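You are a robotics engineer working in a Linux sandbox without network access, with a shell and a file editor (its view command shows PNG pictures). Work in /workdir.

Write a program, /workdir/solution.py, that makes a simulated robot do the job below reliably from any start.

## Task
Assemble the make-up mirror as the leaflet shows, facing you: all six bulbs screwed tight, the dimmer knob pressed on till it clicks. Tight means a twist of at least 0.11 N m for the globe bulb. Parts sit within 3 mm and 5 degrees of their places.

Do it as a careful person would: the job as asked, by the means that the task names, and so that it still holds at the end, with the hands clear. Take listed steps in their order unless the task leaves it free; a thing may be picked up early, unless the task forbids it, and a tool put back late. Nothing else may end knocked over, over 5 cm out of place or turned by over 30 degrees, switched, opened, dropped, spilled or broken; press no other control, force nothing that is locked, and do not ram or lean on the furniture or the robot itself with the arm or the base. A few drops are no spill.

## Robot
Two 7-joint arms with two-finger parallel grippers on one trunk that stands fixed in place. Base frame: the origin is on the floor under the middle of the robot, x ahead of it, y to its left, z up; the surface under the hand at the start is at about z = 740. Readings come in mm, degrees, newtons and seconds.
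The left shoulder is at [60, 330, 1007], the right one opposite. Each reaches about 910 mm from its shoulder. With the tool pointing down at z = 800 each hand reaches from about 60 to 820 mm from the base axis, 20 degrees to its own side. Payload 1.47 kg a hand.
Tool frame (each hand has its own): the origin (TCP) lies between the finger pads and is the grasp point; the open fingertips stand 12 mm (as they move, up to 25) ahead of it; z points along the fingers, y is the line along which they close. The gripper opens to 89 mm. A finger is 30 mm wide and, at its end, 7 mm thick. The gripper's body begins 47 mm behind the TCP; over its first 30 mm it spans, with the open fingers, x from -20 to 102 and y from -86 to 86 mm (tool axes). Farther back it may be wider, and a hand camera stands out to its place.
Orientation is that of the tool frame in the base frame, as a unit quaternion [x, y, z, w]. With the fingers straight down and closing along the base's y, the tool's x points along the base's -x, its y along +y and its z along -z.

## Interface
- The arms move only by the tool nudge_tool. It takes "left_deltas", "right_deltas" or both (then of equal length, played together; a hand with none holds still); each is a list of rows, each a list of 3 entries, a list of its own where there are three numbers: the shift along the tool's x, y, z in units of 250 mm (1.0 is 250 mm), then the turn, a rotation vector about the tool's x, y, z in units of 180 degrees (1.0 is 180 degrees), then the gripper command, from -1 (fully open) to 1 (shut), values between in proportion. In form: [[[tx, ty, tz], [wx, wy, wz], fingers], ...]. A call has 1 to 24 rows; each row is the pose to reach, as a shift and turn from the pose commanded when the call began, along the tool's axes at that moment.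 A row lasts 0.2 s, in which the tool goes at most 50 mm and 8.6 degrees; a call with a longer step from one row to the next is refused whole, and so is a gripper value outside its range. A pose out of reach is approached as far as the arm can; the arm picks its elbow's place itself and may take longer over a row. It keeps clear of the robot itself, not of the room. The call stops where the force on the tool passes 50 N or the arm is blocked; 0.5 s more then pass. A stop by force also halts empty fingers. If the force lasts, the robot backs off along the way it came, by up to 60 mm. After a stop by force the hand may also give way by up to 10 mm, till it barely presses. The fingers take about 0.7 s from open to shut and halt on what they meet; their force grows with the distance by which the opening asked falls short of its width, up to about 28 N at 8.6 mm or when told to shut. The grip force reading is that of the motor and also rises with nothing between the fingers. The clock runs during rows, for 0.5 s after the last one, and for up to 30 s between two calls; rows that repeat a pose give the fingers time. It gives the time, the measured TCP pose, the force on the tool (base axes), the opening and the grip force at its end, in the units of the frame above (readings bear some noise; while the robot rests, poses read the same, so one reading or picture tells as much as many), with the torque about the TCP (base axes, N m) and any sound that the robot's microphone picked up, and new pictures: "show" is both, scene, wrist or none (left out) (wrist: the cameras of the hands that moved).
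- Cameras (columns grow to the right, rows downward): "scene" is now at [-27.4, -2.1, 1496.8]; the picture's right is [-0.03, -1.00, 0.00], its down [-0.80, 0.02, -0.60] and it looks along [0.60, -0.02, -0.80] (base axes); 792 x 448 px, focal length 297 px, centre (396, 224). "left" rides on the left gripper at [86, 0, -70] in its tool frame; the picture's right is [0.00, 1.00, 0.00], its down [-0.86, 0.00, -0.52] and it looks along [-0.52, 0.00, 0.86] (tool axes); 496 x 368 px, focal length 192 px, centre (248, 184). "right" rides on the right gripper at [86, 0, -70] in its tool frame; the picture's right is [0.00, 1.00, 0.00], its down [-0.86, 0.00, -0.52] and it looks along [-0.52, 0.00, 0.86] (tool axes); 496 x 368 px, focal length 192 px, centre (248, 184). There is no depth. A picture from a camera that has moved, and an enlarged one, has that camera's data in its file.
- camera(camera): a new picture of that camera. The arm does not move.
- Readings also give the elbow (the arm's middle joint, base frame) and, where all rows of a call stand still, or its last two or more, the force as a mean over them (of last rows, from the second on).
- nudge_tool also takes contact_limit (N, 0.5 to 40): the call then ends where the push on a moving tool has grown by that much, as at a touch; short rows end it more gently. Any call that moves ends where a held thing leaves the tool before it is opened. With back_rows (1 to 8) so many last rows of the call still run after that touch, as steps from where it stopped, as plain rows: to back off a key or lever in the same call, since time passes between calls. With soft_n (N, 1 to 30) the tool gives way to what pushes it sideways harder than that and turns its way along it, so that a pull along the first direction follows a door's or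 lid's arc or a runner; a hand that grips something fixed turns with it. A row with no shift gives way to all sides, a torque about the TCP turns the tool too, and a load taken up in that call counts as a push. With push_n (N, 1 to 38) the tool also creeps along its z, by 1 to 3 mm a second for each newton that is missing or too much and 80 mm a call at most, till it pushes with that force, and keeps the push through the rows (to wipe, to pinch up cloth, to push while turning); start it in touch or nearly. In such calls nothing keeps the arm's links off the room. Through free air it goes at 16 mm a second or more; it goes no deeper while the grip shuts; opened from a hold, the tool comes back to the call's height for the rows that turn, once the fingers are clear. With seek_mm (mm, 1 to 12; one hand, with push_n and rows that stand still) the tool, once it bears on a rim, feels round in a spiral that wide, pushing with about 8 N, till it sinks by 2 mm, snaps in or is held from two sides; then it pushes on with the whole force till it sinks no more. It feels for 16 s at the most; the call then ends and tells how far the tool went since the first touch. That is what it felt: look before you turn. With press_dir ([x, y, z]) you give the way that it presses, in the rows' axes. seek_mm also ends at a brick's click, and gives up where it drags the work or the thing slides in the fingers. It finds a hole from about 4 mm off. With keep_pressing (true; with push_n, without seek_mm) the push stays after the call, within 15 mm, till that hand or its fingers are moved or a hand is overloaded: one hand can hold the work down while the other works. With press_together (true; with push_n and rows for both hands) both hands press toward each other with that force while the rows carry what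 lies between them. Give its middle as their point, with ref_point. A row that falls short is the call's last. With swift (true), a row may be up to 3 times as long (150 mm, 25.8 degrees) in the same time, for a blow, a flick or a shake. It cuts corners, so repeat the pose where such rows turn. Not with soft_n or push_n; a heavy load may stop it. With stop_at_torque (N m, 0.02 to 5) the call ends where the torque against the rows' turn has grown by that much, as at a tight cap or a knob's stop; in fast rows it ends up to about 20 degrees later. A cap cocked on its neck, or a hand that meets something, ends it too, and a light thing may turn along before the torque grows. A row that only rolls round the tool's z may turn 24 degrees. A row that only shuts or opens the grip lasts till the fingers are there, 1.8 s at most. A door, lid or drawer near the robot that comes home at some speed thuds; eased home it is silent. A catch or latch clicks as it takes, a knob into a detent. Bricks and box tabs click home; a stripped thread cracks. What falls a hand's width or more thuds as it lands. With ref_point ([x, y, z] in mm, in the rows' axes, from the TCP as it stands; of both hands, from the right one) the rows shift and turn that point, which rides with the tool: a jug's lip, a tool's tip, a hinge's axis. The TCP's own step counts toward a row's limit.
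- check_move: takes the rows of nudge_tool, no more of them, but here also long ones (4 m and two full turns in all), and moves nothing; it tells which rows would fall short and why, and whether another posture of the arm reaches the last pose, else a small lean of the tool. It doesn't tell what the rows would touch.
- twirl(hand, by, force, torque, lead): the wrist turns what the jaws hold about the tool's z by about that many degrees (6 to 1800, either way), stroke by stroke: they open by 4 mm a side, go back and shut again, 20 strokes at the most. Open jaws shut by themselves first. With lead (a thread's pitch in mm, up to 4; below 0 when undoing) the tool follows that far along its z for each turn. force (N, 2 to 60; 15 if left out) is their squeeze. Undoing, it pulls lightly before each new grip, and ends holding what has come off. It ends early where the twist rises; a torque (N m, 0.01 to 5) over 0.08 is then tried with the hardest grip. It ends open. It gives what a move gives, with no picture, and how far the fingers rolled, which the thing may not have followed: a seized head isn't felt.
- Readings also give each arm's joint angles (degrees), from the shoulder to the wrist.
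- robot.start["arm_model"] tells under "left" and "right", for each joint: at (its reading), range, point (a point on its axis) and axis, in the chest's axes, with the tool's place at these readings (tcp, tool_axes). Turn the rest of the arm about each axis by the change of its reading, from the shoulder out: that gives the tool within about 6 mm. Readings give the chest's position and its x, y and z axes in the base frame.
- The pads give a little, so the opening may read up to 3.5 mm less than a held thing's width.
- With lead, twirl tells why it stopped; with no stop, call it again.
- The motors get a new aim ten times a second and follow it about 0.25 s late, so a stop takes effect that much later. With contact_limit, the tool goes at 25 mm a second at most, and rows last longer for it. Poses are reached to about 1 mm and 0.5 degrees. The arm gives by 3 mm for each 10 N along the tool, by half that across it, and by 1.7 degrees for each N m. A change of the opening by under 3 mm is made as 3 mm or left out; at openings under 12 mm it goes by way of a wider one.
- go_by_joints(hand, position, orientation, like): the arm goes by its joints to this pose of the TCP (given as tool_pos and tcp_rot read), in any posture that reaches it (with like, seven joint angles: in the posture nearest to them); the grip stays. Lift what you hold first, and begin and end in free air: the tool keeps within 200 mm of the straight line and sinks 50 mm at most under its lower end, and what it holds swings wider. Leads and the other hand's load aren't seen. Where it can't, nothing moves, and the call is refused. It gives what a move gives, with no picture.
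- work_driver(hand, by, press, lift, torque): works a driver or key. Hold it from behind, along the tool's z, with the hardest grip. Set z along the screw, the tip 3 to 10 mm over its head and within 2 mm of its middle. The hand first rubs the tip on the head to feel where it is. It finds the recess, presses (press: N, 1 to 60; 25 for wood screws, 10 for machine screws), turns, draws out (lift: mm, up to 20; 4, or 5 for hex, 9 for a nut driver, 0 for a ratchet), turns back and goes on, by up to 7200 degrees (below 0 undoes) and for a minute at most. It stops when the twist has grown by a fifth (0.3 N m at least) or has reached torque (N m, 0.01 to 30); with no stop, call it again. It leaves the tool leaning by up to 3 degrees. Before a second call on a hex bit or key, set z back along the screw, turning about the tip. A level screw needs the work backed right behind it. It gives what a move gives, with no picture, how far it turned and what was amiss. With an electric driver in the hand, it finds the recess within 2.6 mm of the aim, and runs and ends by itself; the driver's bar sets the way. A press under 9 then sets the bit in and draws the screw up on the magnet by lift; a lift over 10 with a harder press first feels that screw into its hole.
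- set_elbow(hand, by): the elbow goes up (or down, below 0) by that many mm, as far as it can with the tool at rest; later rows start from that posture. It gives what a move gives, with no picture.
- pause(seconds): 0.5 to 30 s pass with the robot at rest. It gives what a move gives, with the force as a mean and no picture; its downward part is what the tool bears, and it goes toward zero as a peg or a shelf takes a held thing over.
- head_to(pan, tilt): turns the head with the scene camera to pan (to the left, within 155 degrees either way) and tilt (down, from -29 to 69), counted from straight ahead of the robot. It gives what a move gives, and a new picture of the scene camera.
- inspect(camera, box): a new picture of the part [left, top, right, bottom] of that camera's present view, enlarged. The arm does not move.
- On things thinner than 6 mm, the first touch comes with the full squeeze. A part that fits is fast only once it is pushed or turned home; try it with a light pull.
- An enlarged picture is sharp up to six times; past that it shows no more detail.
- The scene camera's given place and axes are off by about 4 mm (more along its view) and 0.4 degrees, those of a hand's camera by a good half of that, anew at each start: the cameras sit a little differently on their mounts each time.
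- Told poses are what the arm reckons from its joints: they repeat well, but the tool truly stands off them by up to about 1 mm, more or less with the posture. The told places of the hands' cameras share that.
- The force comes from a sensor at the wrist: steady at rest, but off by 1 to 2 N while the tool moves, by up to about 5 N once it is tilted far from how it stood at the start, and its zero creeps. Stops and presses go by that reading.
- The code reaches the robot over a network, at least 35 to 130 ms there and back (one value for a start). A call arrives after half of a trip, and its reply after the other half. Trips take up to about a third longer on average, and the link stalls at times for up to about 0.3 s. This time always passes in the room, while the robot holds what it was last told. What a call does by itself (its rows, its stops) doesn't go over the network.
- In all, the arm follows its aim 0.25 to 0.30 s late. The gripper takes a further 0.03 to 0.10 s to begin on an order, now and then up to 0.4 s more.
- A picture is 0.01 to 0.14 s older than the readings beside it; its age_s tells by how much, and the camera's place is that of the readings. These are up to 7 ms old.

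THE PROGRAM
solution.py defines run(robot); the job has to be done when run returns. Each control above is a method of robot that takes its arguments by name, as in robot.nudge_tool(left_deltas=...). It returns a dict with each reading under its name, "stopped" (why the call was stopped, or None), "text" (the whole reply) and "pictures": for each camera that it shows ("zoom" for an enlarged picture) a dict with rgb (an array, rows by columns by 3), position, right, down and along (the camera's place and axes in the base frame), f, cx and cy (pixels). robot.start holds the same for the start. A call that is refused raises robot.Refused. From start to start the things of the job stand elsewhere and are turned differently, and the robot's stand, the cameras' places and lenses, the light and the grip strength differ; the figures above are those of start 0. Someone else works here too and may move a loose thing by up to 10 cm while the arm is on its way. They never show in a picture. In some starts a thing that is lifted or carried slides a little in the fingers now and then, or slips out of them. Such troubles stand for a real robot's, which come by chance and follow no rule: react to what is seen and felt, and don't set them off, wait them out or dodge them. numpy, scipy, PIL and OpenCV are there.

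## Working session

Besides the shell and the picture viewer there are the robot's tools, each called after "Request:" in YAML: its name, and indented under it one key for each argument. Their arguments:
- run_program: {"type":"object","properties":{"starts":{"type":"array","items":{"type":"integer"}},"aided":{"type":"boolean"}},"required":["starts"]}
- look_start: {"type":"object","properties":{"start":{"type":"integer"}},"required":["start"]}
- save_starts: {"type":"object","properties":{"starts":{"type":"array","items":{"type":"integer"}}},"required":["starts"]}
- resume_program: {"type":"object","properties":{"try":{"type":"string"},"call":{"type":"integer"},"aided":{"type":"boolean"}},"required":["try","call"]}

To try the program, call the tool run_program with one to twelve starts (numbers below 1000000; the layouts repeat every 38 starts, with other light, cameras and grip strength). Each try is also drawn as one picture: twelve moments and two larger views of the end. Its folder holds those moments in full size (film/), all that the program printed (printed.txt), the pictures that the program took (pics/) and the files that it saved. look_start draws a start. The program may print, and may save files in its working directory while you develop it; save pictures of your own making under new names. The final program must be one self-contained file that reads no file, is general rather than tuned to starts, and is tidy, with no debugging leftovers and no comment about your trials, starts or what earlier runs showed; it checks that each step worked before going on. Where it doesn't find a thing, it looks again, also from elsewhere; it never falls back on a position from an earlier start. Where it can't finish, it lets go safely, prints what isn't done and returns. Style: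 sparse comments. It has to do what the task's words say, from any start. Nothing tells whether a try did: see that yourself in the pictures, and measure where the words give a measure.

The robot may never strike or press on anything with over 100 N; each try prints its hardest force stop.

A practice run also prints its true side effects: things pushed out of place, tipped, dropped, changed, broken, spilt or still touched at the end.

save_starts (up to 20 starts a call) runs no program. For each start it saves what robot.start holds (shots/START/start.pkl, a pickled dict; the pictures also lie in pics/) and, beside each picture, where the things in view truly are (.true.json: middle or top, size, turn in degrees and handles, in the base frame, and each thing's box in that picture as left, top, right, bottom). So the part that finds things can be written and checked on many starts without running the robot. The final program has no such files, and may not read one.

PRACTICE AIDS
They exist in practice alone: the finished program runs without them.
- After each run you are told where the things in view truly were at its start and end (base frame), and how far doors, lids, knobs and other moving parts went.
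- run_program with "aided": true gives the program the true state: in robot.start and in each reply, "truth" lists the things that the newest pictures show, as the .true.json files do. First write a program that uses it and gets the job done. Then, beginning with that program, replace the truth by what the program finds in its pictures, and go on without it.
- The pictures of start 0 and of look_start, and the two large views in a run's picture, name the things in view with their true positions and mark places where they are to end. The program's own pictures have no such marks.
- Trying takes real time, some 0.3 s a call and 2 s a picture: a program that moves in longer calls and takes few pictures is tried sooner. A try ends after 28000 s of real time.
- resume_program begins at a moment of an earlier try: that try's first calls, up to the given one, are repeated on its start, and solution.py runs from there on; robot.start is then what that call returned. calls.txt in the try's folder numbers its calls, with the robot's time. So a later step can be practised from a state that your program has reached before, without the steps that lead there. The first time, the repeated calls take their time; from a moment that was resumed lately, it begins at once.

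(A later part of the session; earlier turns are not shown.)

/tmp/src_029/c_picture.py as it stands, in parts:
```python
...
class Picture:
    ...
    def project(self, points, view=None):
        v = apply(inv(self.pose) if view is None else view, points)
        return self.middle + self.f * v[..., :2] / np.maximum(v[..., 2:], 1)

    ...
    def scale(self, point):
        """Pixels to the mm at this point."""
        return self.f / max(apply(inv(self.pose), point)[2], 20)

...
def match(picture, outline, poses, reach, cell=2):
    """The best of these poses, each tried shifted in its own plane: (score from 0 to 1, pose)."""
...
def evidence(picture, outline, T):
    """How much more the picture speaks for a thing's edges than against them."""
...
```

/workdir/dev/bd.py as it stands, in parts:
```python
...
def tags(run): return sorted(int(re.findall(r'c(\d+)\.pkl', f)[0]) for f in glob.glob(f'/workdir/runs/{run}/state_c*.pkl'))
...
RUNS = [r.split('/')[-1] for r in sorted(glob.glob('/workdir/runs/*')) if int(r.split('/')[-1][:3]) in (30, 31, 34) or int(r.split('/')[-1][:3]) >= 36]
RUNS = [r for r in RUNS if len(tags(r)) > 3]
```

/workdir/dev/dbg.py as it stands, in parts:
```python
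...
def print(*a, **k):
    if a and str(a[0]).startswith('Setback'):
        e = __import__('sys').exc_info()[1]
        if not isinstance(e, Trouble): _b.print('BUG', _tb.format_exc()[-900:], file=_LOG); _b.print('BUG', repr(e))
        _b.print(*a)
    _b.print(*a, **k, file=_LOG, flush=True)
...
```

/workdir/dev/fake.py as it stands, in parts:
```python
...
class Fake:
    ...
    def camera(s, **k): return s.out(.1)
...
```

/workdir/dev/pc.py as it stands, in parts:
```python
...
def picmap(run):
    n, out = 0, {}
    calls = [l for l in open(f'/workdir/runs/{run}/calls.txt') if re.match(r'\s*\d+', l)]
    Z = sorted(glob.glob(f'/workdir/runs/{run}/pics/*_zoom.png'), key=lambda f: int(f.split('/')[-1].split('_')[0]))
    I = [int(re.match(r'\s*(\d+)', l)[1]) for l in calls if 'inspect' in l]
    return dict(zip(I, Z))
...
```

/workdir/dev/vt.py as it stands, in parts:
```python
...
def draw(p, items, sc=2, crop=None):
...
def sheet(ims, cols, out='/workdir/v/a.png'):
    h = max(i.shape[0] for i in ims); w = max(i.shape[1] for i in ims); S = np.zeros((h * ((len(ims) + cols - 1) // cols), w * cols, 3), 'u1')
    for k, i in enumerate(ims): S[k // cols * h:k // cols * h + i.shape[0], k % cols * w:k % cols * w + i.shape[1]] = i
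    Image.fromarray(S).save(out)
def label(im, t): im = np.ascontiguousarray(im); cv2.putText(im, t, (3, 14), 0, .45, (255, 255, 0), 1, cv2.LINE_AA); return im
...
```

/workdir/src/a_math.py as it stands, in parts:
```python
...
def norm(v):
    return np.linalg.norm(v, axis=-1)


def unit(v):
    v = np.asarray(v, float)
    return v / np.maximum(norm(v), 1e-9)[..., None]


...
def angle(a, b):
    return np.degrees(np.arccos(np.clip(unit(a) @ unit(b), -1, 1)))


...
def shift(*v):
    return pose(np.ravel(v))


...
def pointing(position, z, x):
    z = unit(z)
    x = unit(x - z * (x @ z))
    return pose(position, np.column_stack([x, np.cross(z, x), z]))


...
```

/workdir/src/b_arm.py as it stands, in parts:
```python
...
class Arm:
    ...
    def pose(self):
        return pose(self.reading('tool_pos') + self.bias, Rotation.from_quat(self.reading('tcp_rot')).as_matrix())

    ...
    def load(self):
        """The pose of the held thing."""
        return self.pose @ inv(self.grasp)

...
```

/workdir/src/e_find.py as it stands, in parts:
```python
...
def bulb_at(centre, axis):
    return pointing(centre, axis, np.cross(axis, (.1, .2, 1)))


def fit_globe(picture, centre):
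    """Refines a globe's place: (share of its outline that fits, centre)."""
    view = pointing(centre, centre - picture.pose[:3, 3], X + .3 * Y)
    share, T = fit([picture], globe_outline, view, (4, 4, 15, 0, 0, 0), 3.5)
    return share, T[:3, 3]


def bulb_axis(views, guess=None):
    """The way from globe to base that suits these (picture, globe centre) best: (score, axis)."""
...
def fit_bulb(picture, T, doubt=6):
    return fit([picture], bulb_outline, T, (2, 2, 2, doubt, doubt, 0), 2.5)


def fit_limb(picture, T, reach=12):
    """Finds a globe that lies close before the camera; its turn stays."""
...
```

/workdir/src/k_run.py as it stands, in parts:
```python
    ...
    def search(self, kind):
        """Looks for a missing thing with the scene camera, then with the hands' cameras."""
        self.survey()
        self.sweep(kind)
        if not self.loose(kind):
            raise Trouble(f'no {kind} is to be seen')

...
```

View /workdir/v/a.png

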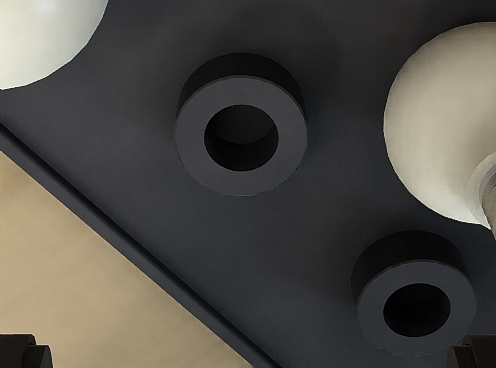

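```bash
cd /workdir && sed -n 345,405p runs/037_start92/log.txt | cut -c1-170; sed -n 776,795p runs/037_start92/log.txt | cut -c1-170; cat dev/pc.py; cat dev/off.py
```

```text
#269 t=390.9 nudg4 R push_n=5 p=[482.7 -345.9 805.7] F=[-0.3 0.7 0.0] T=[0.02 0.10 0.01] op=39.2 q=[152 -41 -128 112 -59 94 -57] 
#270 t=392.5 nudg4 R push_n=5 p=[483.4 -346.1 799.1] F=[0.0 0.3 -0.2] T=[-0.01 0.09 0.00] op=39.2 q=[152 -42 -129 111 -59 94 -56] 
#271 t=393.5 nudg1 R  p=[483.4 -346.3 798.0] F=[-0.1 0.1 0.2] T=[-0.01 0.06 0.03] op=50.8 q=[152 -42 -129 111 -59 94 -56] 
#272 t=394.8 nudg3 R  p=[499.6 -300.8 842.2] F=[0.5 0.1 -0.5] T=[-0.06 0.13 -0.02] op=50.8 q=[158 -42 -126 103 -56 102 -57] 
>> look_round right
#273 t=398.6 nudg14 R  p=[603.8 -464.2 913.9] F=[0.3 0.0 -0.7] T=[0.05 -0.02 0.01] op=88.8 q=[92 -41 -105 114 -16 42 -61] 
    bulb 21 at [679.2 -368.4 754.1] err [1.2 0.6 -5.9] yaw 113.3/-57.0 tilt 65.2/92 (#276)
    bulb 24 at [636.1 -430.1 764.2] err [-0.9 -2.1 0.2] yaw -66.1/54.0 tilt 71.9/72 (#276)
>> stand_bulb right bulb 24
>> take right bulb 24
#277 t=403.9 nudg5 R  p=[587.8 -448.1 839.6] F=[0.4 0.3 -0.2] T=[0.01 0.01 -0.02] op=50.8 q=[103 -29 -121 133 -16 10 -32] 
#279 t=405.2 nudg1 R  p=[605.4 -442.7 807.5] F=[0.3 -0.2 -0.5] T=[0.06 -0.02 0.01] op=50.8 q=[114 -33 -132 129 -19 6 -30] 
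#280 t=407.4 nudg8 R contact_limit=5 p=[620.4 -434.7 779.8] F=[0.5 -0.1 -0.4] T=[0.05 -0.01 0.02] op=50.8 q=[123 -37 -139 126 -20 3 -28] 
#281 t=408.5 nudg1 R  p=[620.2 -435.1 779.9] F=[0.4 0.1 -0.7] T=[0.03 -0.03 0.00] op=38.8 q=[122 -37 -139 126 -20 4 -28] 
   grasp [-0.4 0.8 14.1] axis [0.68 -0.00 0.73] tool [0.47 0.18 -0.87]
#282 t=410.2 nudg5 R  p=[619.8 -435.3 834.8] F=[0.4 0.3 -0.8] T=[0.00 -0.02 -0.01] op=38.8 q=[113 -31 -128 127 -18 11 -29] 
>> check_hold right
   grasp [-0.1 0.1 14.3] axis [0.70 0.00 0.71]
    bulb 24 at [636.2 -429.7 819.8] err [-0.8 -1.7 0.8] yaw -66.8/51.0 tilt 74.7/72 (#283)
#284 t=415.6 nudg18 R  p=[592.4 -350.9 858.4] F=[0.6 0.2 -0.7] T=[0.00 0.01 -0.04] op=38.8 q=[146 -13 -142 132 -95 32 -61] 
>> check_hold right
   grasp [0.1 0.0 14.2] axis [0.71 -0.00 0.71]
    bulb 24 at [600.6 -357.2 837.8] err [-0.4 -0.2 0.8] yaw 63.4/155.0 tilt 0.4/3 (#285)
#286 t=417.5 nudg4 R  p=[592.2 -351.0 815.8] F=[0.8 -0.1 -0.1] T=[0.07 0.08 -0.04] op=38.8 q=[144 -21 -140 131 -105 38 -52] 
#287 t=419.1 nudg10 R contact_limit=2.5 p=[591.6 -351.3 810.6] F=[0.6 0.4 -0.1] T=[0.05 0.09 -0.06] op=38.8 q=[144 -22 -140 131 -106 38 -52] stopped in row 5 (right hand)
#288 t=420.6 nudg4 R push_n=5 p=[591.7 -351.1 805.9] F=[-0.1 1.1 -0.6] T=[0.05 0.08 -0.05] op=38.8 q=[144 -23 -140 131 -107 39 -51] 
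#289 t=422.1 nudg4 R push_n=5 p=[592.1 -351.6 799.6] F=[-1.2 0.3 4.4] T=[0.09 0.12 -0.03] op=38.8 q=[144 -24 -140 131 -109 39 -50] 
#290 t=423.6 nudg1 R  p=[592.0 -351.7 799.6] F=[0.7 0.3 0.0] T=[0.02 0.08 -0.06] op=51.2 q=[144 -24 -140 131 -109 39 -50] 
#291 t=424.9 nudg3 R  p=[554.1 -325.1 844.1] F=[0.4 0.1 -0.1] T=[0.05 0.03 -0.03] op=51.2 q=[141 -10 -134 139 -98 34 -53] 
>> stand_bulb right bulb 21
>> take right bulb 21
#292 t=427.4 go_b R like=[147 -31 -128 107 -86 57 -89] off=4 p=[699.4 -305.7 927.5] F=[0.8 -0.1 -0.5] T=[0.03 0.04 -0.03] op=51.2 q=[144 -33 -124 106 -87 59 -89] 
#293 t=429.1 go_b R like=[154 -51 -122 75 -73 79 -125] off=2 p=[746.9 -331.7 924.4] F=[0.4 0.1 -0.3] T=[0.00 0.05 -0.02] op=51.2 q=[153 -52 -120 74 -75 80 -125] 
#294 t=430.9 go_b R like=[160 -72 -116 42 -61 102 -161] off=2 p=[706.4 -353.6 839.7] F=[0.3 -0.2 -0.4] T=[0.00 0.08 0.00] op=51.2 q=[160 -71 -118 43 -60 101 -161] 
#296 t=432.1 nudg1 R  p=[698.5 -357.7 802.4] F=[0.3 -0.4 -0.6] T=[0.03 0.08 0.00] op=51.2 q=[154 -73 -115 52 -64 97 -159] 
#297 t=434.4 nudg8 R contact_limit=5 p=[691.0 -360.6 773.9] F=[0.2 -0.3 -0.2] T=[0.03 0.07 -0.01] op=51.2 q=[151 -74 -115 58 -65 94 -157] 
#298 t=436.0 nudg1 R  p=[691.1 -360.6 774.1] F=[0.2 -0.1 -0.3] T=[-0.01 0.06 0.00] op=39.6 q=[151 -74 -115 58 -65 94 -158] 
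   grasp [-0.1 -0.2 15.5] axis [0.63 -0.37 0.68] tool [-0.22 -0.13 -0.97]
#299 t=437.7 nudg5 R  p=[691.2 -361.0 828.8] F=[0.5 -0.2 -0.6] T=[0.01 0.10 -0.01] op=39.6 q=[152 -70 -113 55 -63 99 -159] 
>> check_hold right
   grasp [0.2 -0.0 15.9] axis [0.68 -0.35 0.65]
    bulb 21 at [679.2 -368.2 809.2] err [1.2 0.8 -5.8] yaw 113.9/-58.0 tilt 64.7/91 (#300)
#301 t=439.9 go_b R like=[136 -48 -100 64 -49 95 -137] off=1 p=[678.2 -366.9 1065.7] F=[0.6 0.0 -0.9] T=[0.02 0.06 0.00] op=39.6 q=[136 -49 -99 64 -50 96 -137] 
#302 t=441.2 go_b R like=[119 -26 -88 73 -35 92 -115] off=1 p=[603.4 -302.8 1216.7] F=[0.3 -0.4 -0.6] T=[0.07 0.02 0.01] op=39.6 q=[119 -27 -87 73 -35 92 -115] 
#303 t=442.6 go_b R like=[102 -4 -75 82 -21 88 -94] off=5 p=[545.0 -193.9 1215.9] F=[0.5 -0.1 -0.4] T=[0.03 0.05 0.00] op=39.6 q=[98 -3 -72 82 -19 88 -94] 
#304 t=443.9 go_b R like=[87 14 -68 89 -14 82 -76] off=1 p=[561.0 -186.9 1119.1] F=[0.7 0.3 -0.3] T=[-0.01 0.09 -0.03] op=39.6 q=[86 14 -67 89 -15 82 -75] 
#305 t=445.1 go_b R like=[76 32 -64 96 -9 76 -57] off=3 p=[570.9 -238.8 990.5] F=[0.4 -0.3 -0.3] T=[0.04 0.09 -0.01] op=39.6 q=[74 30 -62 96 -10 77 -55] 
#306 t=447.2 go_b R like=[65 50 -61 104 -3 71 -38] off=2 p=[544.5 -345.5 859.2] F=[0.4 -0.5 -0.5] T=[0.01 0.12 -0.03] op=39.6 q=[63 48 -58 103 -6 71 -36] 
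>> check_hold right
   grasp [-1.1 0.0 15.8] axis [0.66 -0.37 0.65]
    bulb 21 at [540.3 -358.1 839.3] err [-1.7 -6.1 0.3] yaw -26.5/113.0 tilt 1.5/27 (#307)
#308 t=449.0 nudg4 R  p=[544.4 -346.1 815.3] F=[-0.1 0.3 0.0] T=[-0.01 0.05 0.03] op=39.6 q=[61 51 -55 105 -4 66 -33] 
#309 t=450.7 nudg10 R contact_limit=2.5 p=[544.6 -346.1 808.7] F=[0.5 0.1 0.2] T=[-0.04 0.08 0.00] op=39.6 q=[61 52 -54 105 -4 65 -32] stopped in row 5 (right hand): the 
#310 t=452.2 nudg4 R push_n=5 p=[545.0 -346.0 808.5] F=[0.8 0.4 3.6] T=[-0.06 0.05 0.02] op=39.6 q=[61 52 -54 104 -4 65 -33] 
#311 t=456.3 nudg2 R push_n=5 seek_mm=4 p=[545.9 -342.1 798.3] F=[1.0 0.2 1.4] T=[0.00 0.07 -0.02] op=39.6 q=[60 52 -53 104 -3 65 -32] the right tool went since the first
#312 t=457.6 nudg1 R  p=[545.8 -342.1 798.3] F=[0.2 0.0 0.0] T=[0.00 0.08 -0.01] op=50.8 q=[60 52 -53 104 -3 65 -32] 
#313 t=459.7 nudg3 R  p=[559.3 -295.9 840.6] F=[0.0 -0.1 -0.3] T=[-0.03 0.07 0.02] op=50.8 q=[61 51 -53 95 -4 75 -32] 
#314 t=461.3 go_b R like=[45 26 -35 105 -3 81 -23] off=2 p=[495.2 -287.2 872.0] F=[0.0 -0.3 -0.3] T=[0.01 0.07 -0.01] op=50.8 q=[43 26 -33 105 -4 81 -22] 
#315 t=462.7 go_b R like=[28 1 -18 114 -3 86 -14] off=3 p=[439.2 -272.3 967.0] F=[-0.2 -0.1 -0.3] T=[-0.01 0.03 0.01] op=50.8 q=[32 1 -21 114 -3 86 -14] 
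#316 t=464.0 go_b R like=[12 -20 -11 122 -1 89 -7] off=1 p=[388.5 -327.9 1048.1] F=[0.8 0.0 -0.7] T=[0.00 0.12 0.00] op=50.8 q=[11 -20 -10 122 -1 89 -7] 
#317 t=465.4 go_b R like=[-8 -42 0 130 0 92 0] off=0 p=[316.1 -366.1 1102.4] F=[0.3 -0.1 -0.6] T=[0.01 0.04 0.00] op=50.8 q=[-8 -42 -0 130 -0 92 0] 
#650 t=977.0 nudg8 R contact_limit=5 p=[515.7 -397.1 779.5] F=[0.2 0.0 -0.7] T=[-0.04 0.06 0.00] op=50.8 q=[-124 -60 106 112 52 74 123] 
#651 t=978.8 nudg1 R  p=[516.1 -396.2 779.8] F=[-0.1 -0.3 -0.5] T=[0.02 0.03 0.00] op=39.6 q=[-124 -60 106 112 52 74 123] 
   grasp [-0.2 -0.9 13.9] axis [0.52 0.01 0.86] tool [-0.25 -0.07 -0.97]
#652 t=980.5 nudg5 R  p=[516.0 -396.6 834.6] F=[0.1 -0.1 -1.1] T=[-0.02 0.06 0.01] op=39.6 q=[-121 -57 100 111 48 79 124] 
>> check_hold right
   grasp [0.7 -0.0 14.2] axis [0.54 0.01 0.84]
    bulb 28 at [504.3 -400.3 814.2] err [-7.7 -2.3 -18.8] yaw 96.6/169.0 tilt 47.9/179 (#653)
#654 t=984.1 nudg9 R  p=[535.8 -363.3 861.2] F=[0.1 -0.1 -0.8] T=[0.08 -0.06 0.00] op=39.6 q=[-112 -27 95 135 79 55 65] 
>> check_hold right
   grasp [0.5 0.1 14.5] axis [0.54 0.06 0.84]
    bulb 28 at [540.9 -358.1 838.4] err [5.9 5.9 -18.6] yaw 123.5/-170.0 tilt 2.8/132 (#655)
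#656 t=986.2 nudg4 R  p=[535.1 -362.8 817.5] F=[0.0 0.1 -1.1] T=[0.07 -0.10 -0.03] op=39.6 q=[-119 -32 105 136 88 52 57] 
#657 t=989.0 nudg10 R contact_limit=2.5 p=[535.7 -362.7 801.1] F=[0.0 -0.1 -0.8] T=[0.06 -0.08 -0.01] op=39.6 q=[-122 -34 108 136 93 52 54] 
#658 t=990.0 nudg1 R  p=[535.6 -362.7 801.2] F=[0.2 -0.5 -0.6] T=[0.10 -0.06 0.02] op=50.8 q=[-122 -34 108 136 93 52 54] 
#659 t=991.4 nudg3 R  p=[508.2 -385.6 855.2] F=[0.3 0.1 -0.9] T=[0.06 -0.07 0.00] op=50.8 q=[-107 -24 88 141 79 51 59] 
>> look_round right
#660 t=993.3 go_b R like=[-94 -23 85 138 48 48 67] off=1 p=[483.7 -357.3 857.7] F=[0.1 -0.1 -0.7] T=[0.03 -0.03 0.01] op=50.8 q=[-94 -21 85 138 46 48 68] 
#661 t=994.8 go_b R like=[-81 -21 81 136 16 45 75] off=1 p=[488.7 -348.9 884.7] F=[0.1 0.0 -0.8] T=[-0.01 0.00 0.02] op=50.8 q=[-81 -20 81 136 15 45 76] 
#662 t=996.3 go_b R like=[-69 -19 77 133 -16 43 84] off=0 p=[524.3 -325.3 934.5] F=[0.3 -0.4 -0.9] T=[0.02 0.02 0.01] op=50.8 q=[-69 -19 78 133 -16 43 83] 
#663 t=997.3 nudg2 R  p=[523.4 -325.0 933.3] F=[0.4 0.3 -0.6] T=[-0.05 0.03 -0.02] op=88.8 q=[-69 -20 78 134 -16 42 84] 
"""call number -> picture file of a whole try"""
import glob, re
def picmap(run):
    n, out = 0, {}
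    calls = [l for l in open(f'/workdir/runs/{run}/calls.txt') if re.match(r'\s*\d+', l)]
    Z = sorted(glob.glob(f'/workdir/runs/{run}/pics/*_zoom.png'), key=lambda f: int(f.split('/')[-1].split('_')[0]))
    I = [int(re.match(r'\s*(\d+)', l)[1]) for l in calls if 'inspect' in l]
    return dict(zip(I, Z))
if __name__ == '__main__':
    import sys
    from PIL import Image
    m = picmap(sys.argv[1]); ims = [Image.open(m[int(c)]).resize((496, 368)) for c in sys.argv[2:]]; w = min(3, len(ims))
    S = Image.new('RGB', (496 * w, 368 * ((len(ims) + w - 1) // w)))
    for i, im in enumerate(ims): S.paste(im, (i % w * 496, i // w * 368))
    S.save('/workdir/v/a.png')
"""offline: load a saved job state"""
exec(open('/workdir/dev/vt.py').read())
exec(open('/workdir/dev/dbg.py').read())
class Dummy:
    class Refused(Exception): pass
    start = {}
def load(run, tag): return begin(Dummy(), f'/workdir/runs/{run}/state_{tag}.pkl')
```

```bash
cd /workdir && python3 dev/pc.py 037_start92 275 276 295 300 307 635 639 648 653; cat dev/vt.py | head -80
```

```text
"""offline vision test helpers"""
import os; os.environ['FAKE']='1'; os.environ['OMP_NUM_THREADS']='1'
import glob, json, re, time, pickle
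from PIL import Image
exec(''.join(open(f).read() for f in sorted(glob.glob('/workdir/src/*.py'))))
np.set_printoptions(precision=2, suppress=True, linewidth=200)
class Cam:
    def __init__(s): s.mount = np.zeros(6)
def shot(f):
    p = json.load(open(f.replace('.png', '.json'))); p['rgb'] = np.array(Image.open(f).convert('RGB')); return p
def pic(f, cam=None):
    s = shot(f); p = Picture(s, cam or Cam()); p.rgb = s['rgb']; p.name = f; return p
def zooms(d): return sorted(glob.glob(d + '/pics/*_zoom.png'))
def draw(p, items, sc=2, crop=None):
    im = cv2.resize(p.rgb, None, fx=sc, fy=sc, interpolation=cv2.INTER_CUBIC); U = []
    for outline, T in items:
        e, u, n = p.trace(outline(p.eye(T)), T); U.append(u)
        for a, b in zip(u, n):
            q = ((a + .5) * sc - .5); cv2.circle(im, tuple((q * 8).astype(int)), 8, (0, 255, 255), -1, cv2.LINE_AA, 3)
    if crop and len(np.vstack(U)):
        U = np.vstack(U) * sc; c = (U.min(0) + U.max(0)) / 2; im = cv2.getRectSubPix(im, (crop, crop), tuple(map(float, c)))
    return im
def sheet(ims, cols, out='/workdir/v/a.png'):
    h = max(i.shape[0] for i in ims); w = max(i.shape[1] for i in ims); S = np.zeros((h * ((len(ims) + cols - 1) // cols), w * cols, 3), 'u1')
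    for k, i in enumerate(ims): S[k // cols * h:k // cols * h + i.shape[0], k % cols * w:k % cols * w + i.shape[1]] = i
    Image.fromarray(S).save(out)
def label(im, t): im = np.ascontiguousarray(im); cv2.putText(im, t, (3, 14), 0, .45, (255, 255, 0), 1, cv2.LINE_AA); return im
def survey(d):
    """scene overview, calibration pictures and close-ups of an e9 run"""
    Z_ = zooms(d); T = json.load(open(d + '/truth.json')); names = [l.split(None, 2)[2].strip() for l in open(d + '/log.txt') if l.startswith('PIC')]
    st = int(d.split('start')[-1]); cams = {'left': Cam(), 'right': Cam()}; out = dict(truth=T, cal={'left': [], 'right': []}, close=[], cams=cams, scene=[f for f in Z_[:4]])
    c = [t for t in T if t['name'] == 'mirror frame'][0]; k = 4
    nl = sum(1 for n in names if 'foot' not in n and json.loads(n[n.index('['):])[1] > c['centre'][1])
    for h, ns in (('left', names[:nl]), ('right', names[nl:])):
        out['cal'][h] = [pic(f, cams[h]) for f in Z_[k:k + 3]]; k += 3
        for n in ns:
            cc = json.loads(n[n.index('['):]); out['close'].append(([t for t in T if t['centre'] == cc][0], pic(Z_[k], cams[h]))); k += 1
    out['F'] = flat(*c['centre'][:2], 781, c['yaw']) @ shift(0, 31, 0); return out
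def misses(p, outline, T, window=1.5):
    """signed edge misses in mm (outward +), edges"""
    edges, u, normals = p.trace(outline(p.eye(T)), T); k = p.f / apply(inv(p.pose) @ T, edges[:, :3])[:, 2]
    m, b = p.edges_near(u, normals, edges[:, 9:], max(3, window * k.mean()))
    return m / k, b, edges
def tune(make, x0, cases, steps, rounds=2):
    """cases(outline) -> [(picture, T)]; coordinate search on robust miss"""
    def cost(x):
        o = make(*x); m = np.concatenate([misses(p, o, T)[0] for p, T in cases(o)]); return np.mean(1 - np.exp(-(m / .5) ** 2)), np.median(np.abs(m))
    x = np.array(x0, float); best = cost(x)
    for r in range(rounds):
        for i in range(len(x)):
            for sg in (1, -1):
                while steps[i]:
                    y = x.copy(); y[i] += sg * steps[i] / (r + 1); c = cost(y)
                    if c[0] < best[0] - 1e-3: x, best = y, c
                    else: break
        print(x, best)
    return x
def surveys():
    Ss = [survey(d) for d in sorted(glob.glob('/workdir/runs/010*'))]
    for S in Ss:
        for hd in ('left', 'right'):
            P = S['cal'][hd]; fit(P, frame_outline, S['F'], (8, 8, .7, .1, .1, 2), 6, mount=(2.5, 2.5, 5, .25, .25, .25))
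    return Ss
def tpose(t):
    c = t['centre']; n = t['name']
    if 'foot' in n: return flat(c[0], c[1], TABLE, t['yaw'])
    if 'knob' in n or 'dish' in n: return flat(c[0], c[1], t['foot_top_z'][1], t['yaw'])
    if 'board' in n: return flat(c[0], c[1], BOARD_TOP, t['yaw'] + 90)
def mosaic(files, f=900):
    shots = [shot(x) for x in files]; W, H = 1650, 760; middle = np.array([825., 330]); canvas = np.full((H, W, 3), 110, np.uint8)
    for sh in sorted(shots, key=lambda s: s['f']):
        s = f / sh['f']; place = np.c_[s * np.eye(2), middle - .5 - s * (np.array([sh['cx'], sh['cy']]) - .5)]
        cv2.warpAffine(sh['rgb'], place, (W, H), canvas, borderMode=cv2.BORDER_TRANSPARENT)
    p = Picture({**shots[0], 'rgb': canvas, 'f': f, 'cx': middle[0], 'cy': middle[1]}, Cam()); p.rgb = canvas; return p
def overviews():
    for d in sorted(glob.glob('/workdir/runs/010*')) + [x for x in sorted(glob.glob('/workdir/runs/009*')) if int(x.split('start')[1]) not in (1, 6, 11, 14)]:
        yield d, mosaic(zooms(d)[:4]), json.load(open(d + '/truth.json'))
```

View /workdir/v/a.png

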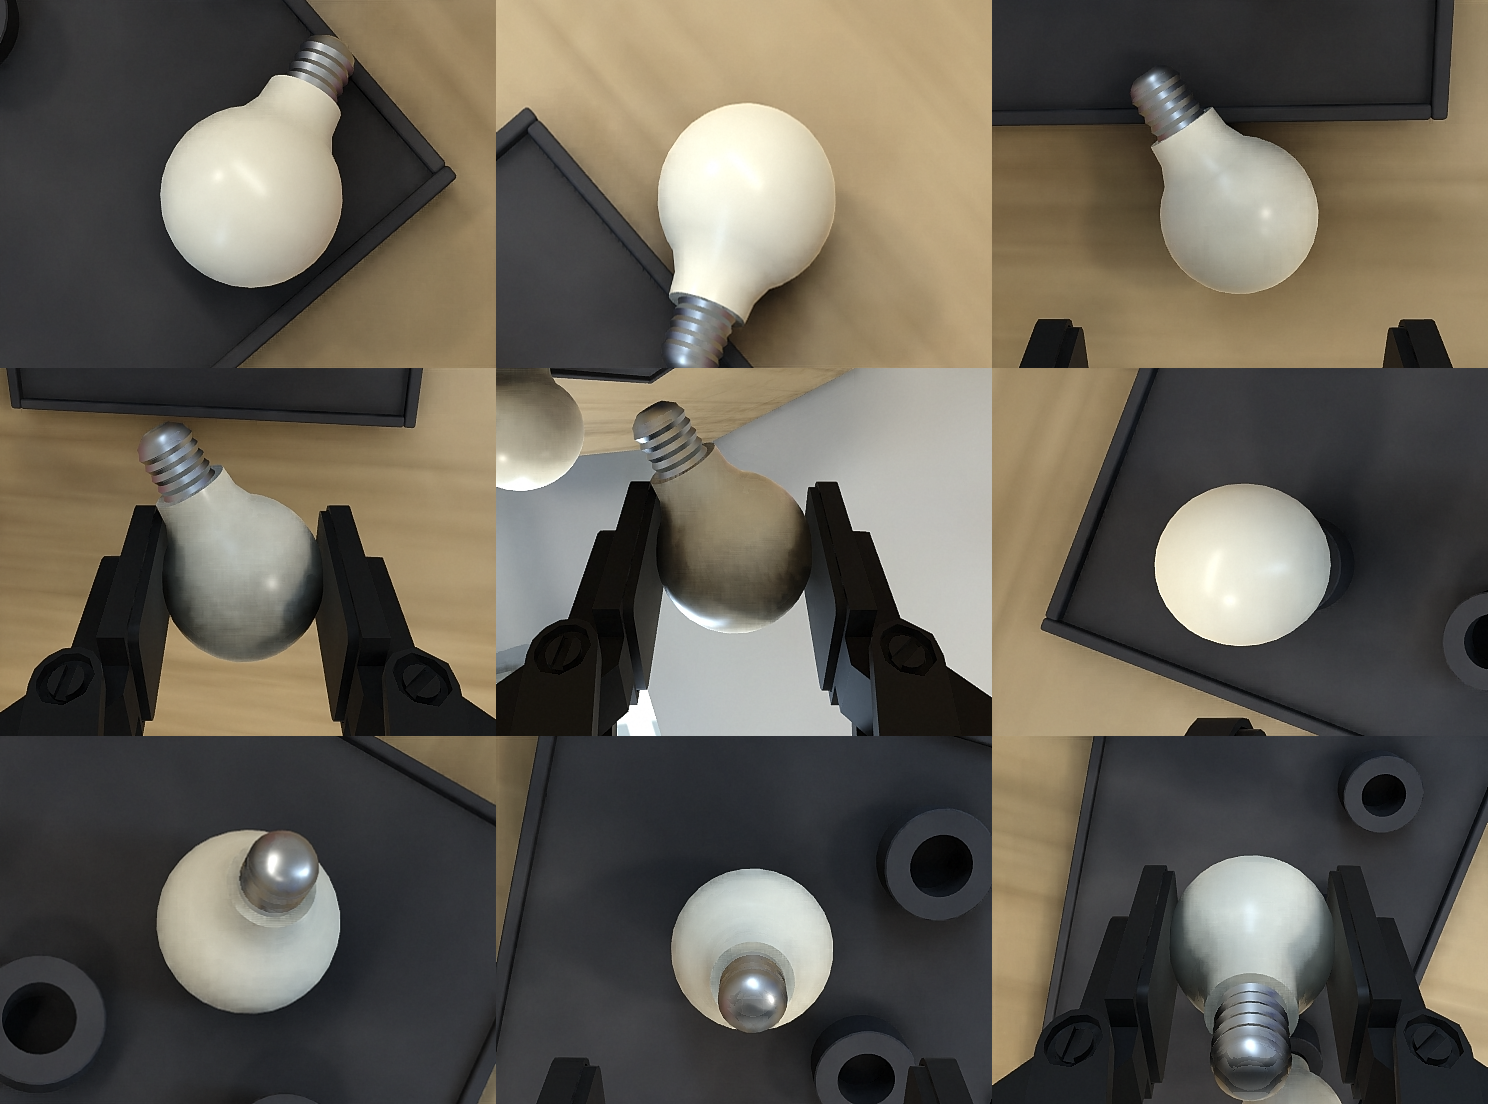

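```bash
cd /workdir && cat > dev/ax.py <<'E'
import glob,re,sys
for d in sorted(glob.glob('runs/0[3-9]*')):
    try: L=open(d+'/log.txt').read().split('\n')
    except: continue
    ctx='';n=0;bad=[]
    for l in L:
        if l.startswith('>>'): ctx=l.split()[1]
        m=re.search(r'(bulb \d+) at .* err \[(.*)\] yaw .* tilt ([\d.]+)/(\d+) \(#(\d+)\)',l)
        if m and ctx in('look_round','check_hold'):
            a,b=float(m[3]),float(m[4])
            if a==0 and ctx=='look_round': continue
            n+=1
            if abs(a-b)>7: bad.append(f'{ctx[:4]}#{m[5]} {m[1][5:]} {a:.0f}/{b:.0f}')
    print(d[5:],n,bad)
E
python3 dev/ax.py; cat dev/bd.py
```

```text
030_start1 24 ['look#261 23 18/0']
030_start11 19 []
030_start3 21 []
030_start6 23 []
031_start0 26 []
031_start2 16 []
031_start4 21 []
031_start5 18 ['look#111 17 59/70']
032_start0 0 []
032_start5 0 []
033_start0 0 []
034_start4 22 []
034_start7 22 ['look#62 17 62/93', 'chec#118 17 57/93', 'chec#120 17 2/38']
034_start8 18 []
034_start9 20 []
035_start7 0 []
036_start48 22 []
036_start50 36 []
036_start51 23 []
036_start52 43 ['look#390 33 21/0', 'look#395 33 32/0', 'look#400 33 36/0', 'look#405 33 145/0', 'chec#412 33 141/0']
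037_start91 21 []
037_start92 32 ['look#131 23 107/88', 'look#131 26 77/123', 'chec#160 23 105/88', 'chec#162 23 0/17', 'look#276 21 65/92', 'chec#300 21 65/91', 'chec#307 21 2/27', 'look#635 28 32/180', 'look#639 28 57/180', 'look#643 28 51/180', 'chec#653 28 48/179', 'chec#655 28 3/132']
037_start93 16 []
037_start94 21 ['chec#272 17 1/9']
"""board data set from whole tries: scene overviews and look_round pictures"""
exec(open('/workdir/dev/off.py').read())
import sys; sys.path.insert(0, '/workdir/dev')
from pc import picmap
import builtins; print = builtins.print
def truth(run):
    L = int(run.split('start')[1]) % 38; out = {}
    for f in glob.glob(f'/workdir/shots/{L}/pics/*.true.json'):
        d = json.load(open(f))
        for t in (d if isinstance(d, list) else d.get('things', d)):
            if 'board' in t['name']: out[t['name']] = flat(*t['centre'][:2], BOARD_TOP, t['yaw'] + 90)
    return list(out.values())
def tags(run): return sorted(int(re.findall(r'c(\d+)\.pkl', f)[0]) for f in glob.glob(f'/workdir/runs/{run}/state_c*.pkl'))
def events(run):
    m = picmap(run); last, kind, out = 0, None, []
    for l in open(f'/workdir/runs/{run}/log.txt'):
        if l.startswith('#'): last = int(l[1:].split()[0])
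        if l.startswith(('>> survey', '>> look_round')): kind = l.split()[1:]; start = last
        elif kind and not l.startswith('#'):
            nxt = [c for c in sorted(m) if c > last]
            if kind[0] == 'survey':
                nxt = [c for c in nxt if json.load(open(m[c].replace('.png', '.json')))['position'][2] > 1300]
                F = lambda c: json.load(open(m[c].replace('.png', '.json')))['f']
                while len(nxt) >= 4 and abs(F(nxt[0]) - F(nxt[3])) > 12: nxt = nxt[1:]
                if len(nxt) >= 4 and (not out or out[-1][1] != nxt[0]): out.append(('scene', nxt[0], [m[c] for c in nxt[:4]]))
            elif nxt: out.append((kind[1], nxt[0], [m[nxt[0]]]))
            kind = None
    return out
def overview(files, cam):
    shots = [shot(x) for x in files]; f = shots[0]['f']
    lo = np.min([-(np.array([s['cx'], s['cy']])) * f / s['f'] for s in shots], 0); hi = np.max([(np.array(s['rgb'].shape[1::-1]) - [s['cx'], s['cy']]) * f / s['f'] for s in shots], 0)
    middle = -lo; canvas = np.zeros((*(hi - lo)[::-1].astype(int), 3), np.uint8)
    for sh in shots:
        s = f / sh['f']; place = np.c_[s * np.eye(2), middle - .5 - s * (np.array([sh['cx'], sh['cy']]) - .5)]
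        cv2.warpAffine(sh['rgb'], place, canvas.shape[1::-1], canvas, borderMode=cv2.BORDER_TRANSPARENT)
    p = Picture({**shots[0], 'rgb': canvas, 'cx': middle[0], 'cy': middle[1]}, cam); p.rgb = canvas; return p
RUNS = [r.split('/')[-1] for r in sorted(glob.glob('/workdir/runs/*')) if int(r.split('/')[-1][:3]) in (30, 31, 34) or int(r.split('/')[-1][:3]) >= 36]
RUNS = [r for r in RUNS if len(tags(r)) > 3]
```

```bash
cd /workdir && cat > dev/bx.py <<'E'
"""bulb axis data set: close pictures with true tilt"""
exec(open('/workdir/dev/bd.py').read())
def cases(run):
    m = picmap(run); job = load(run, f'c{tags(run)[1]}'); L = open(f'/workdir/runs/{run}/log.txt').read().split('\n')
    out, ctx, side, last = [], None, None, 0
    for i, l in enumerate(L):
        if l.startswith('#'): last = int(l[1:].split()[0])
        if l.startswith('>>'):
            ctx = l.split()[1]; side = (l.split() + [None])[2]
            if ctx == 'take' and 'bulb' in l:
                name = ' '.join(l.split()[3:5]); k = None
                for l2 in L[i + 1:i + 30]:
                    if not l2.startswith('#'): break
                    c = int(l2[1:].split()[0])
                    if c + 1 in m: k = c + 1; break
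                prev = [o for o in out if o['name'] == name and o['ctx'] == 'look_round']
                if k and prev and L[i - 1].startswith('>> stand_bulb'):
                    out.append({**prev[-1], 'ctx': 'take', 'call': k, 'file': m[k], 'mount': getattr(job, side).camera.mount, 'first': prev[-1]})
        g = re.search(r'(bulb \d+) at \[(.*?)\] err \[(.*)\] yaw .* tilt ([\d.]+)/(\d+) \(#(\d+)\)', l)
        if g and ctx in ('look_round', 'check_hold') and float(g[4]) != 0:
            true = np.array(g[2].split(), float) - np.array(g[3].split(), float)
            cs = []; c = last + 1
            while c in m: cs.append(c); c += 1
            if ctx == 'look_round': cs = cs[1:]
            cam = Cam(); cam.mount = getattr(job, side).camera.mount
            def off(c):
                p = pic(m[c], cam); return norm(p.project(true) - (248, 184)) / p.scale(true)
            cs = [c for c in cs if off(c) < 32]
            if cs:
                c = min(cs, key=off); out.append(dict(run=run, name=g[1], ctx=ctx, call=c, file=m[c], mount=cam.mount, true=true, at=np.array(g[2].split(), float), est=float(g[4]), tilt=float(g[5])))
    return out
def getpic(o):
    cam = Cam(); cam.mount = o['mount']; return pic(o['file'], cam)
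if __name__ == '__main__' and sys.argv[1:] == ['make']:
    D = [o for r in RUNS for o in cases(r)]
    for o in D:
        p = getpic(o)
        def one(g):
            return fit_limb(p, bulb_at(g, -Z) if 0 else pointing(g, g - p.pose[:3, 3], X), 14) if o['ctx'] == 'check_hold' else (lambda s, c: (s, shift(c)))(*fit_globe(p, match(p, globe_outline, [shift(g)], 14, 1)[1][:3, 3]))
        g = o['true'] + 10.7 * np.cos(np.radians(o['tilt'])) * Z
        s, T = one(g); s, T = one(T[:3, 3]); o['globe'], o['share'] = T[:3, 3], s
        h = unit((o['true'] - o['globe']) * (1, 1, 0)); t = np.radians(o['tilt']); o['axis'] = h * np.sin(t) - Z * np.cos(t)
    pickle.dump(D, open('/workdir/dev/bulbs.pkl', 'wb'))
    import collections
    print(collections.Counter(o['ctx'] for o in D)); print(collections.Counter(int(o['tilt'] // 10 * 10) for o in D if o['ctx'] == 'look_round'))
    print(np.percentile([norm(o['true'] - o['globe']) for o in D], [0, 5, 50, 95, 100]))
E
time python3 dev/bx.py make; nproc
```

```text
Counter({'check_hold': 287, 'look_round': 173, 'take': 155})
Counter({60: 100, 70: 39, 80: 12, 90: 10, 0: 5, 120: 3, 180: 3, 50: 1})
[ 8.76 10.37 11.72 13.09 25.55]
2
real	3m11.640s
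user	3m16.039s
sys	0m6.961s
```

```bash
cd /workdir && cat > dev/t30.py <<'E'
exec(open('/workdir/dev/bx.py').read())
D = pickle.load(open('/workdir/dev/bulbs.pkl', 'rb'))
odd = [o for o in D if o['tilt'] > 75 and o['ctx'] != 'check_hold']
ims = []
for o in odd:
    p = getpic(o); g = o['globe']; t = time.time()
    s, a = bulb_axis([(p, g)]); sh, T = fit_bulb(p, bulb_at(g, a)); t = time.time() - t
    sh2, T2 = fit_bulb(p, bulb_at(g, o['axis']))
    view = unit(p.pose[:3, 3] - g)
    print(o['run'], o['call'], o['ctx'][:4], f"tilt {o['tilt']:.0f} est {angle(T[:3, 2], -Z):.0f} err {angle(T[:3, 2], o['axis']):.0f} sc {s:.1f} ev {evidence(p, bulb_outline, T):.1f} sh {sh:.2f} | true-start tilt {angle(T2[:3, 2], -Z):.0f} ev {evidence(p, bulb_outline, T2):.1f} sh {sh2:.2f} to-view {angle(view, o['axis']):.0f} t {t:.1f}")
    if angle(T[:3, 2], o['axis']) > 12: ims += [label(draw(p, [(bulb_outline, K)], 2, 500), f"{o['run']} {o['call']}") for K in (T, T2)]
sheet([cv2.resize(i, (380, 380)) for i in ims], 4)
E
python3 dev/t30.py
```

```text
030_start1 46 look tilt 92 est 92 err 5 sc 41.2 ev 38.3 sh 0.90 | true-start tilt 92 ev 39.4 sh 0.71 to-view 84 t 0.8
030_start1 45 look tilt 88 est 90 err 2 sc 38.4 ev 38.1 sh 0.88 | true-start tilt 90 ev 38.1 sh 0.90 to-view 108 t 0.8
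030_start1 69 look tilt 93 est 93 err 6 sc 38.6 ev 37.7 sh 0.88 | true-start tilt 90 ev 24.1 sh 0.62 to-view 91 t 0.8
030_start1 91 take tilt 92 est 109 err 17 sc 30.4 ev 29.3 sh 0.71 | true-start tilt 92 ev 23.3 sh 0.95 to-view 147 t 0.7
030_start1 105 take tilt 88 est 80 err 9 sc 40.6 ev 39.7 sh 0.77 | true-start tilt 88 ev 37.7 sh 0.96 to-view 94 t 0.7
030_start1 156 take tilt 93 est 93 err 7 sc 38.8 ev 39.3 sh 0.88 | true-start tilt 93 ev 24.8 sh 0.58 to-view 97 t 0.7
030_start1 170 look tilt 95 est 93 err 8 sc 38.9 ev 36.5 sh 0.81 | true-start tilt 93 ev 23.1 sh 0.53 to-view 85 t 0.8
030_start1 174 take tilt 95 est 95 err 6 sc 29.8 ev 31.0 sh 0.84 | true-start tilt 94 ev 21.8 sh 0.66 to-view 128 t 0.7
030_start11 111 look tilt 85 est 85 err 3 sc 39.3 ev 35.8 sh 0.89 | true-start tilt 85 ev 36.0 sh 0.88 to-view 90 t 0.7
030_start11 131 take tilt 85 est 86 err 3 sc 38.2 ev 37.2 sh 0.87 | true-start tilt 86 ev 37.2 sh 0.89 to-view 103 t 0.7
030_start3 57 look tilt 90 est 89 err 2 sc 40.4 ev 40.4 sh 0.85 | true-start tilt 89 ev 40.0 sh 0.79 to-view 98 t 0.7
030_start3 134 take tilt 90 est 114 err 24 sc 32.9 ev 32.8 sh 0.75 | true-start tilt 91 ev 27.9 sh 0.96 to-view 141 t 0.7
030_start6 173 look tilt 90 est 94 err 10 sc 40.8 ev 41.2 sh 0.84 | true-start tilt 90 ev 22.2 sh 0.59 to-view 72 t 0.7
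030_start6 195 take tilt 90 est 92 err 5 sc 42.1 ev 39.7 sh 0.97 | true-start tilt 91 ev 39.8 sh 0.93 to-view 102 t 0.7
031_start0 99 look tilt 79 est 78 err 4 sc 39.6 ev 38.7 sh 0.93 | true-start tilt 78 ev 39.3 sh 0.93 to-view 96 t 0.7
031_start0 118 take tilt 79 est 20 err 85 sc 24.8 ev 22.2 sh 0.89 | true-start tilt 79 ev 32.0 sh 0.85 to-view 129 t 0.7
031_start2 165 look tilt 88 est 87 err 9 sc 36.4 ev 35.3 sh 0.81 | true-start tilt 85 ev 18.0 sh 0.56 to-view 92 t 0.7
031_start2 168 take tilt 88 est 88 err 6 sc 8.7 ev 8.0 sh 0.83 | true-start tilt 88 ev 7.9 sh 0.80 to-view 135 t 0.7
034_start7 61 look tilt 93 est 62 err 31 sc 40.5 ev 40.9 sh 0.82 | true-start tilt 97 ev 40.4 sh 0.84 to-view 70 t 0.7
034_start7 113 take tilt 93 est 63 err 32 sc 38.8 ev 36.8 sh 0.78 | true-start tilt 97 ev 38.2 sh 0.85 to-view 66 t 0.7
034_start8 161 look tilt 88 est 89 err 1 sc 43.0 ev 43.0 sh 0.90 | true-start tilt 88 ev 42.9 sh 0.89 to-view 92 t 0.7
034_start8 166 take tilt 88 est 89 err 1 sc 42.2 ev 42.8 sh 0.93 | true-start tilt 89 ev 42.8 sh 0.93 to-view 105 t 0.7
036_start48 190 look tilt 90 est 90 err 5 sc 42.6 ev 41.9 sh 0.93 | true-start tilt 90 ev 41.9 sh 0.95 to-view 89 t 0.7
036_start48 197 take tilt 90 est 91 err 4 sc 38.5 ev 38.7 sh 0.92 | true-start tilt 91 ev 38.6 sh 0.93 to-view 106 t 0.7
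036_start48 220 look tilt 90 est 91 err 1 sc 41.8 ev 40.1 sh 0.92 | true-start tilt 90 ev 40.1 sh 0.92 to-view 90 t 0.7
036_start48 229 take tilt 90 est 92 err 3 sc 39.6 ev 39.3 sh 0.88 | true-start tilt 92 ev 39.3 sh 0.88 to-view 100 t 0.7
036_start50 269 look tilt 92 est 91 err 7 sc 41.7 ev 41.6 sh 0.88 | true-start tilt 90 ev 27.1 sh 0.64 to-view 88 t 0.7
036_start50 274 take tilt 92 est 93 err 5 sc 34.7 ev 33.4 sh 0.94 | true-start tilt 93 ev 33.4 sh 0.94 to-view 101 t 0.7
036_start51 233 look tilt 88 est 87 err 4 sc 39.9 ev 37.4 sh 0.83 | true-start tilt 84 ev 39.4 sh 0.78 to-view 92 t 0.7
036_start51 235 take tilt 88 est 88 err 3 sc 26.6 ev 25.3 sh 0.93 | true-start tilt 88 ev 25.2 sh 0.91 to-view 135 t 0.7
036_start52 74 look tilt 88 est 92 err 5 sc 38.7 ev 38.5 sh 0.90 | true-start tilt 91 ev 37.9 sh 0.90 to-view 67 t 0.7
036_start52 100 look tilt 87 est 90 err 4 sc 38.0 ev 38.5 sh 0.82 | true-start tilt 89 ev 38.9 sh 0.82 to-view 76 t 0.7
036_start52 99 look tilt 123 est 126 err 5 sc 35.9 ev 35.6 sh 0.88 | true-start tilt 125 ev 36.4 sh 0.88 to-view 74 t 0.7
036_start52 154 take tilt 123 est 124 err 5 sc 33.9 ev 33.8 sh 0.91 | true-start tilt 120 ev 15.7 sh 0.56 to-view 70 t 0.7
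036_start52 176 take tilt 87 est 88 err 1 sc 42.7 ev 40.5 sh 0.94 | true-start tilt 88 ev 40.5 sh 0.94 to-view 106 t 0.7
037_start91 166 look tilt 88 est 89 err 4 sc 38.5 ev 38.4 sh 0.97 | true-start tilt 89 ev 38.4 sh 0.96 to-view 105 t 0.7
037_start91 252 take tilt 88 est 87 err 2 sc 35.8 ev 35.1 sh 0.91 | true-start tilt 89 ev 35.6 sh 0.93 to-view 100 t 0.7
037_start92 106 look tilt 88 est 89 err 6 sc 39.6 ev 38.6 sh 0.93 | true-start tilt 89 ev 38.5 sh 0.75 to-view 77 t 0.7
037_start92 130 look tilt 88 est 107 err 19 sc 29.8 ev 32.8 sh 0.64 | true-start tilt 90 ev 39.2 sh 0.86 to-view 71 t 0.7
037_start92 131 look tilt 123 est 77 err 51 sc 26.0 ev 27.0 sh 0.62 | true-start tilt 123 ev 8.9 sh 0.45 to-view 71 t 0.7
037_start92 155 take tilt 88 est 65 err 46 sc 28.7 ev 28.7 sh 0.88 | true-start tilt 88 ev 23.3 sh 0.95 to-view 152 t 0.7
037_start92 176 take tilt 123 est 37 err 92 sc 1.6 ev 0.1 sh 0.16 | true-start tilt 119 ev -14.5 sh 0.11 to-view 46 t 0.7
037_start92 210 look tilt 123 est 127 err 4 sc 31.2 ev 30.1 sh 0.70 | true-start tilt 121 ev 31.3 sh 0.77 to-view 58 t 0.7
037_start92 216 take tilt 123 est 119 err 4 sc 29.6 ev 25.7 sh 0.83 | true-start tilt 119 ev 25.6 sh 0.83 to-view 55 t 0.7
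037_start92 276 look tilt 92 est 66 err 26 sc 35.4 ev 33.3 sh 0.73 | true-start tilt 95 ev 37.4 sh 0.84 to-view 70 t 0.7
037_start92 295 take tilt 92 est 92 err 3 sc 41.7 ev 40.5 sh 0.87 | true-start tilt 92 ev 40.5 sh 0.87 to-view 76 t 0.7
037_start92 634 look tilt 180 est 32 err 148 sc 28.0 ev 25.4 sh 0.98 | true-start tilt 180 ev 14.3 sh 0.69 to-view 1 t 0.7
037_start92 639 look tilt 180 est 57 err 123 sc 28.3 ev 28.5 sh 0.82 | true-start tilt 179 ev 16.8 sh 0.76 to-view 19 t 0.7
037_start92 643 look tilt 180 est 59 err 121 sc 29.0 ev 28.4 sh 0.82 | true-start tilt 179 ev 20.4 sh 0.64 to-view 20 t 0.7
037_start92 648 take tilt 180 est 36 err 144 sc 27.9 ev 25.4 sh 0.95 | true-start tilt 180 ev 20.8 sh 0.74 to-view 15 t 0.7
037_start93 234 look tilt 88 est 87 err 2 sc 34.1 ev 31.7 sh 0.87 | true-start tilt 88 ev 31.9 sh 0.88 to-view 92 t 0.7
037_start93 278 take tilt 88 est 88 err 1 sc 33.1 ev 32.1 sh 0.89 | true-start tilt 88 ev 32.1 sh 0.91 to-view 129 t 0.7
037_start94 150 look tilt 88 est 88 err 1 sc 37.5 ev 37.0 sh 0.95 | true-start tilt 88 ev 36.9 sh 0.95 to-view 92 t 0.7
037_start94 160 take tilt 88 est 88 err 0 sc 38.1 ev 38.5 sh 0.93 | true-start tilt 88 ev 37.9 sh 0.93 to-view 103 t 0.7
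```

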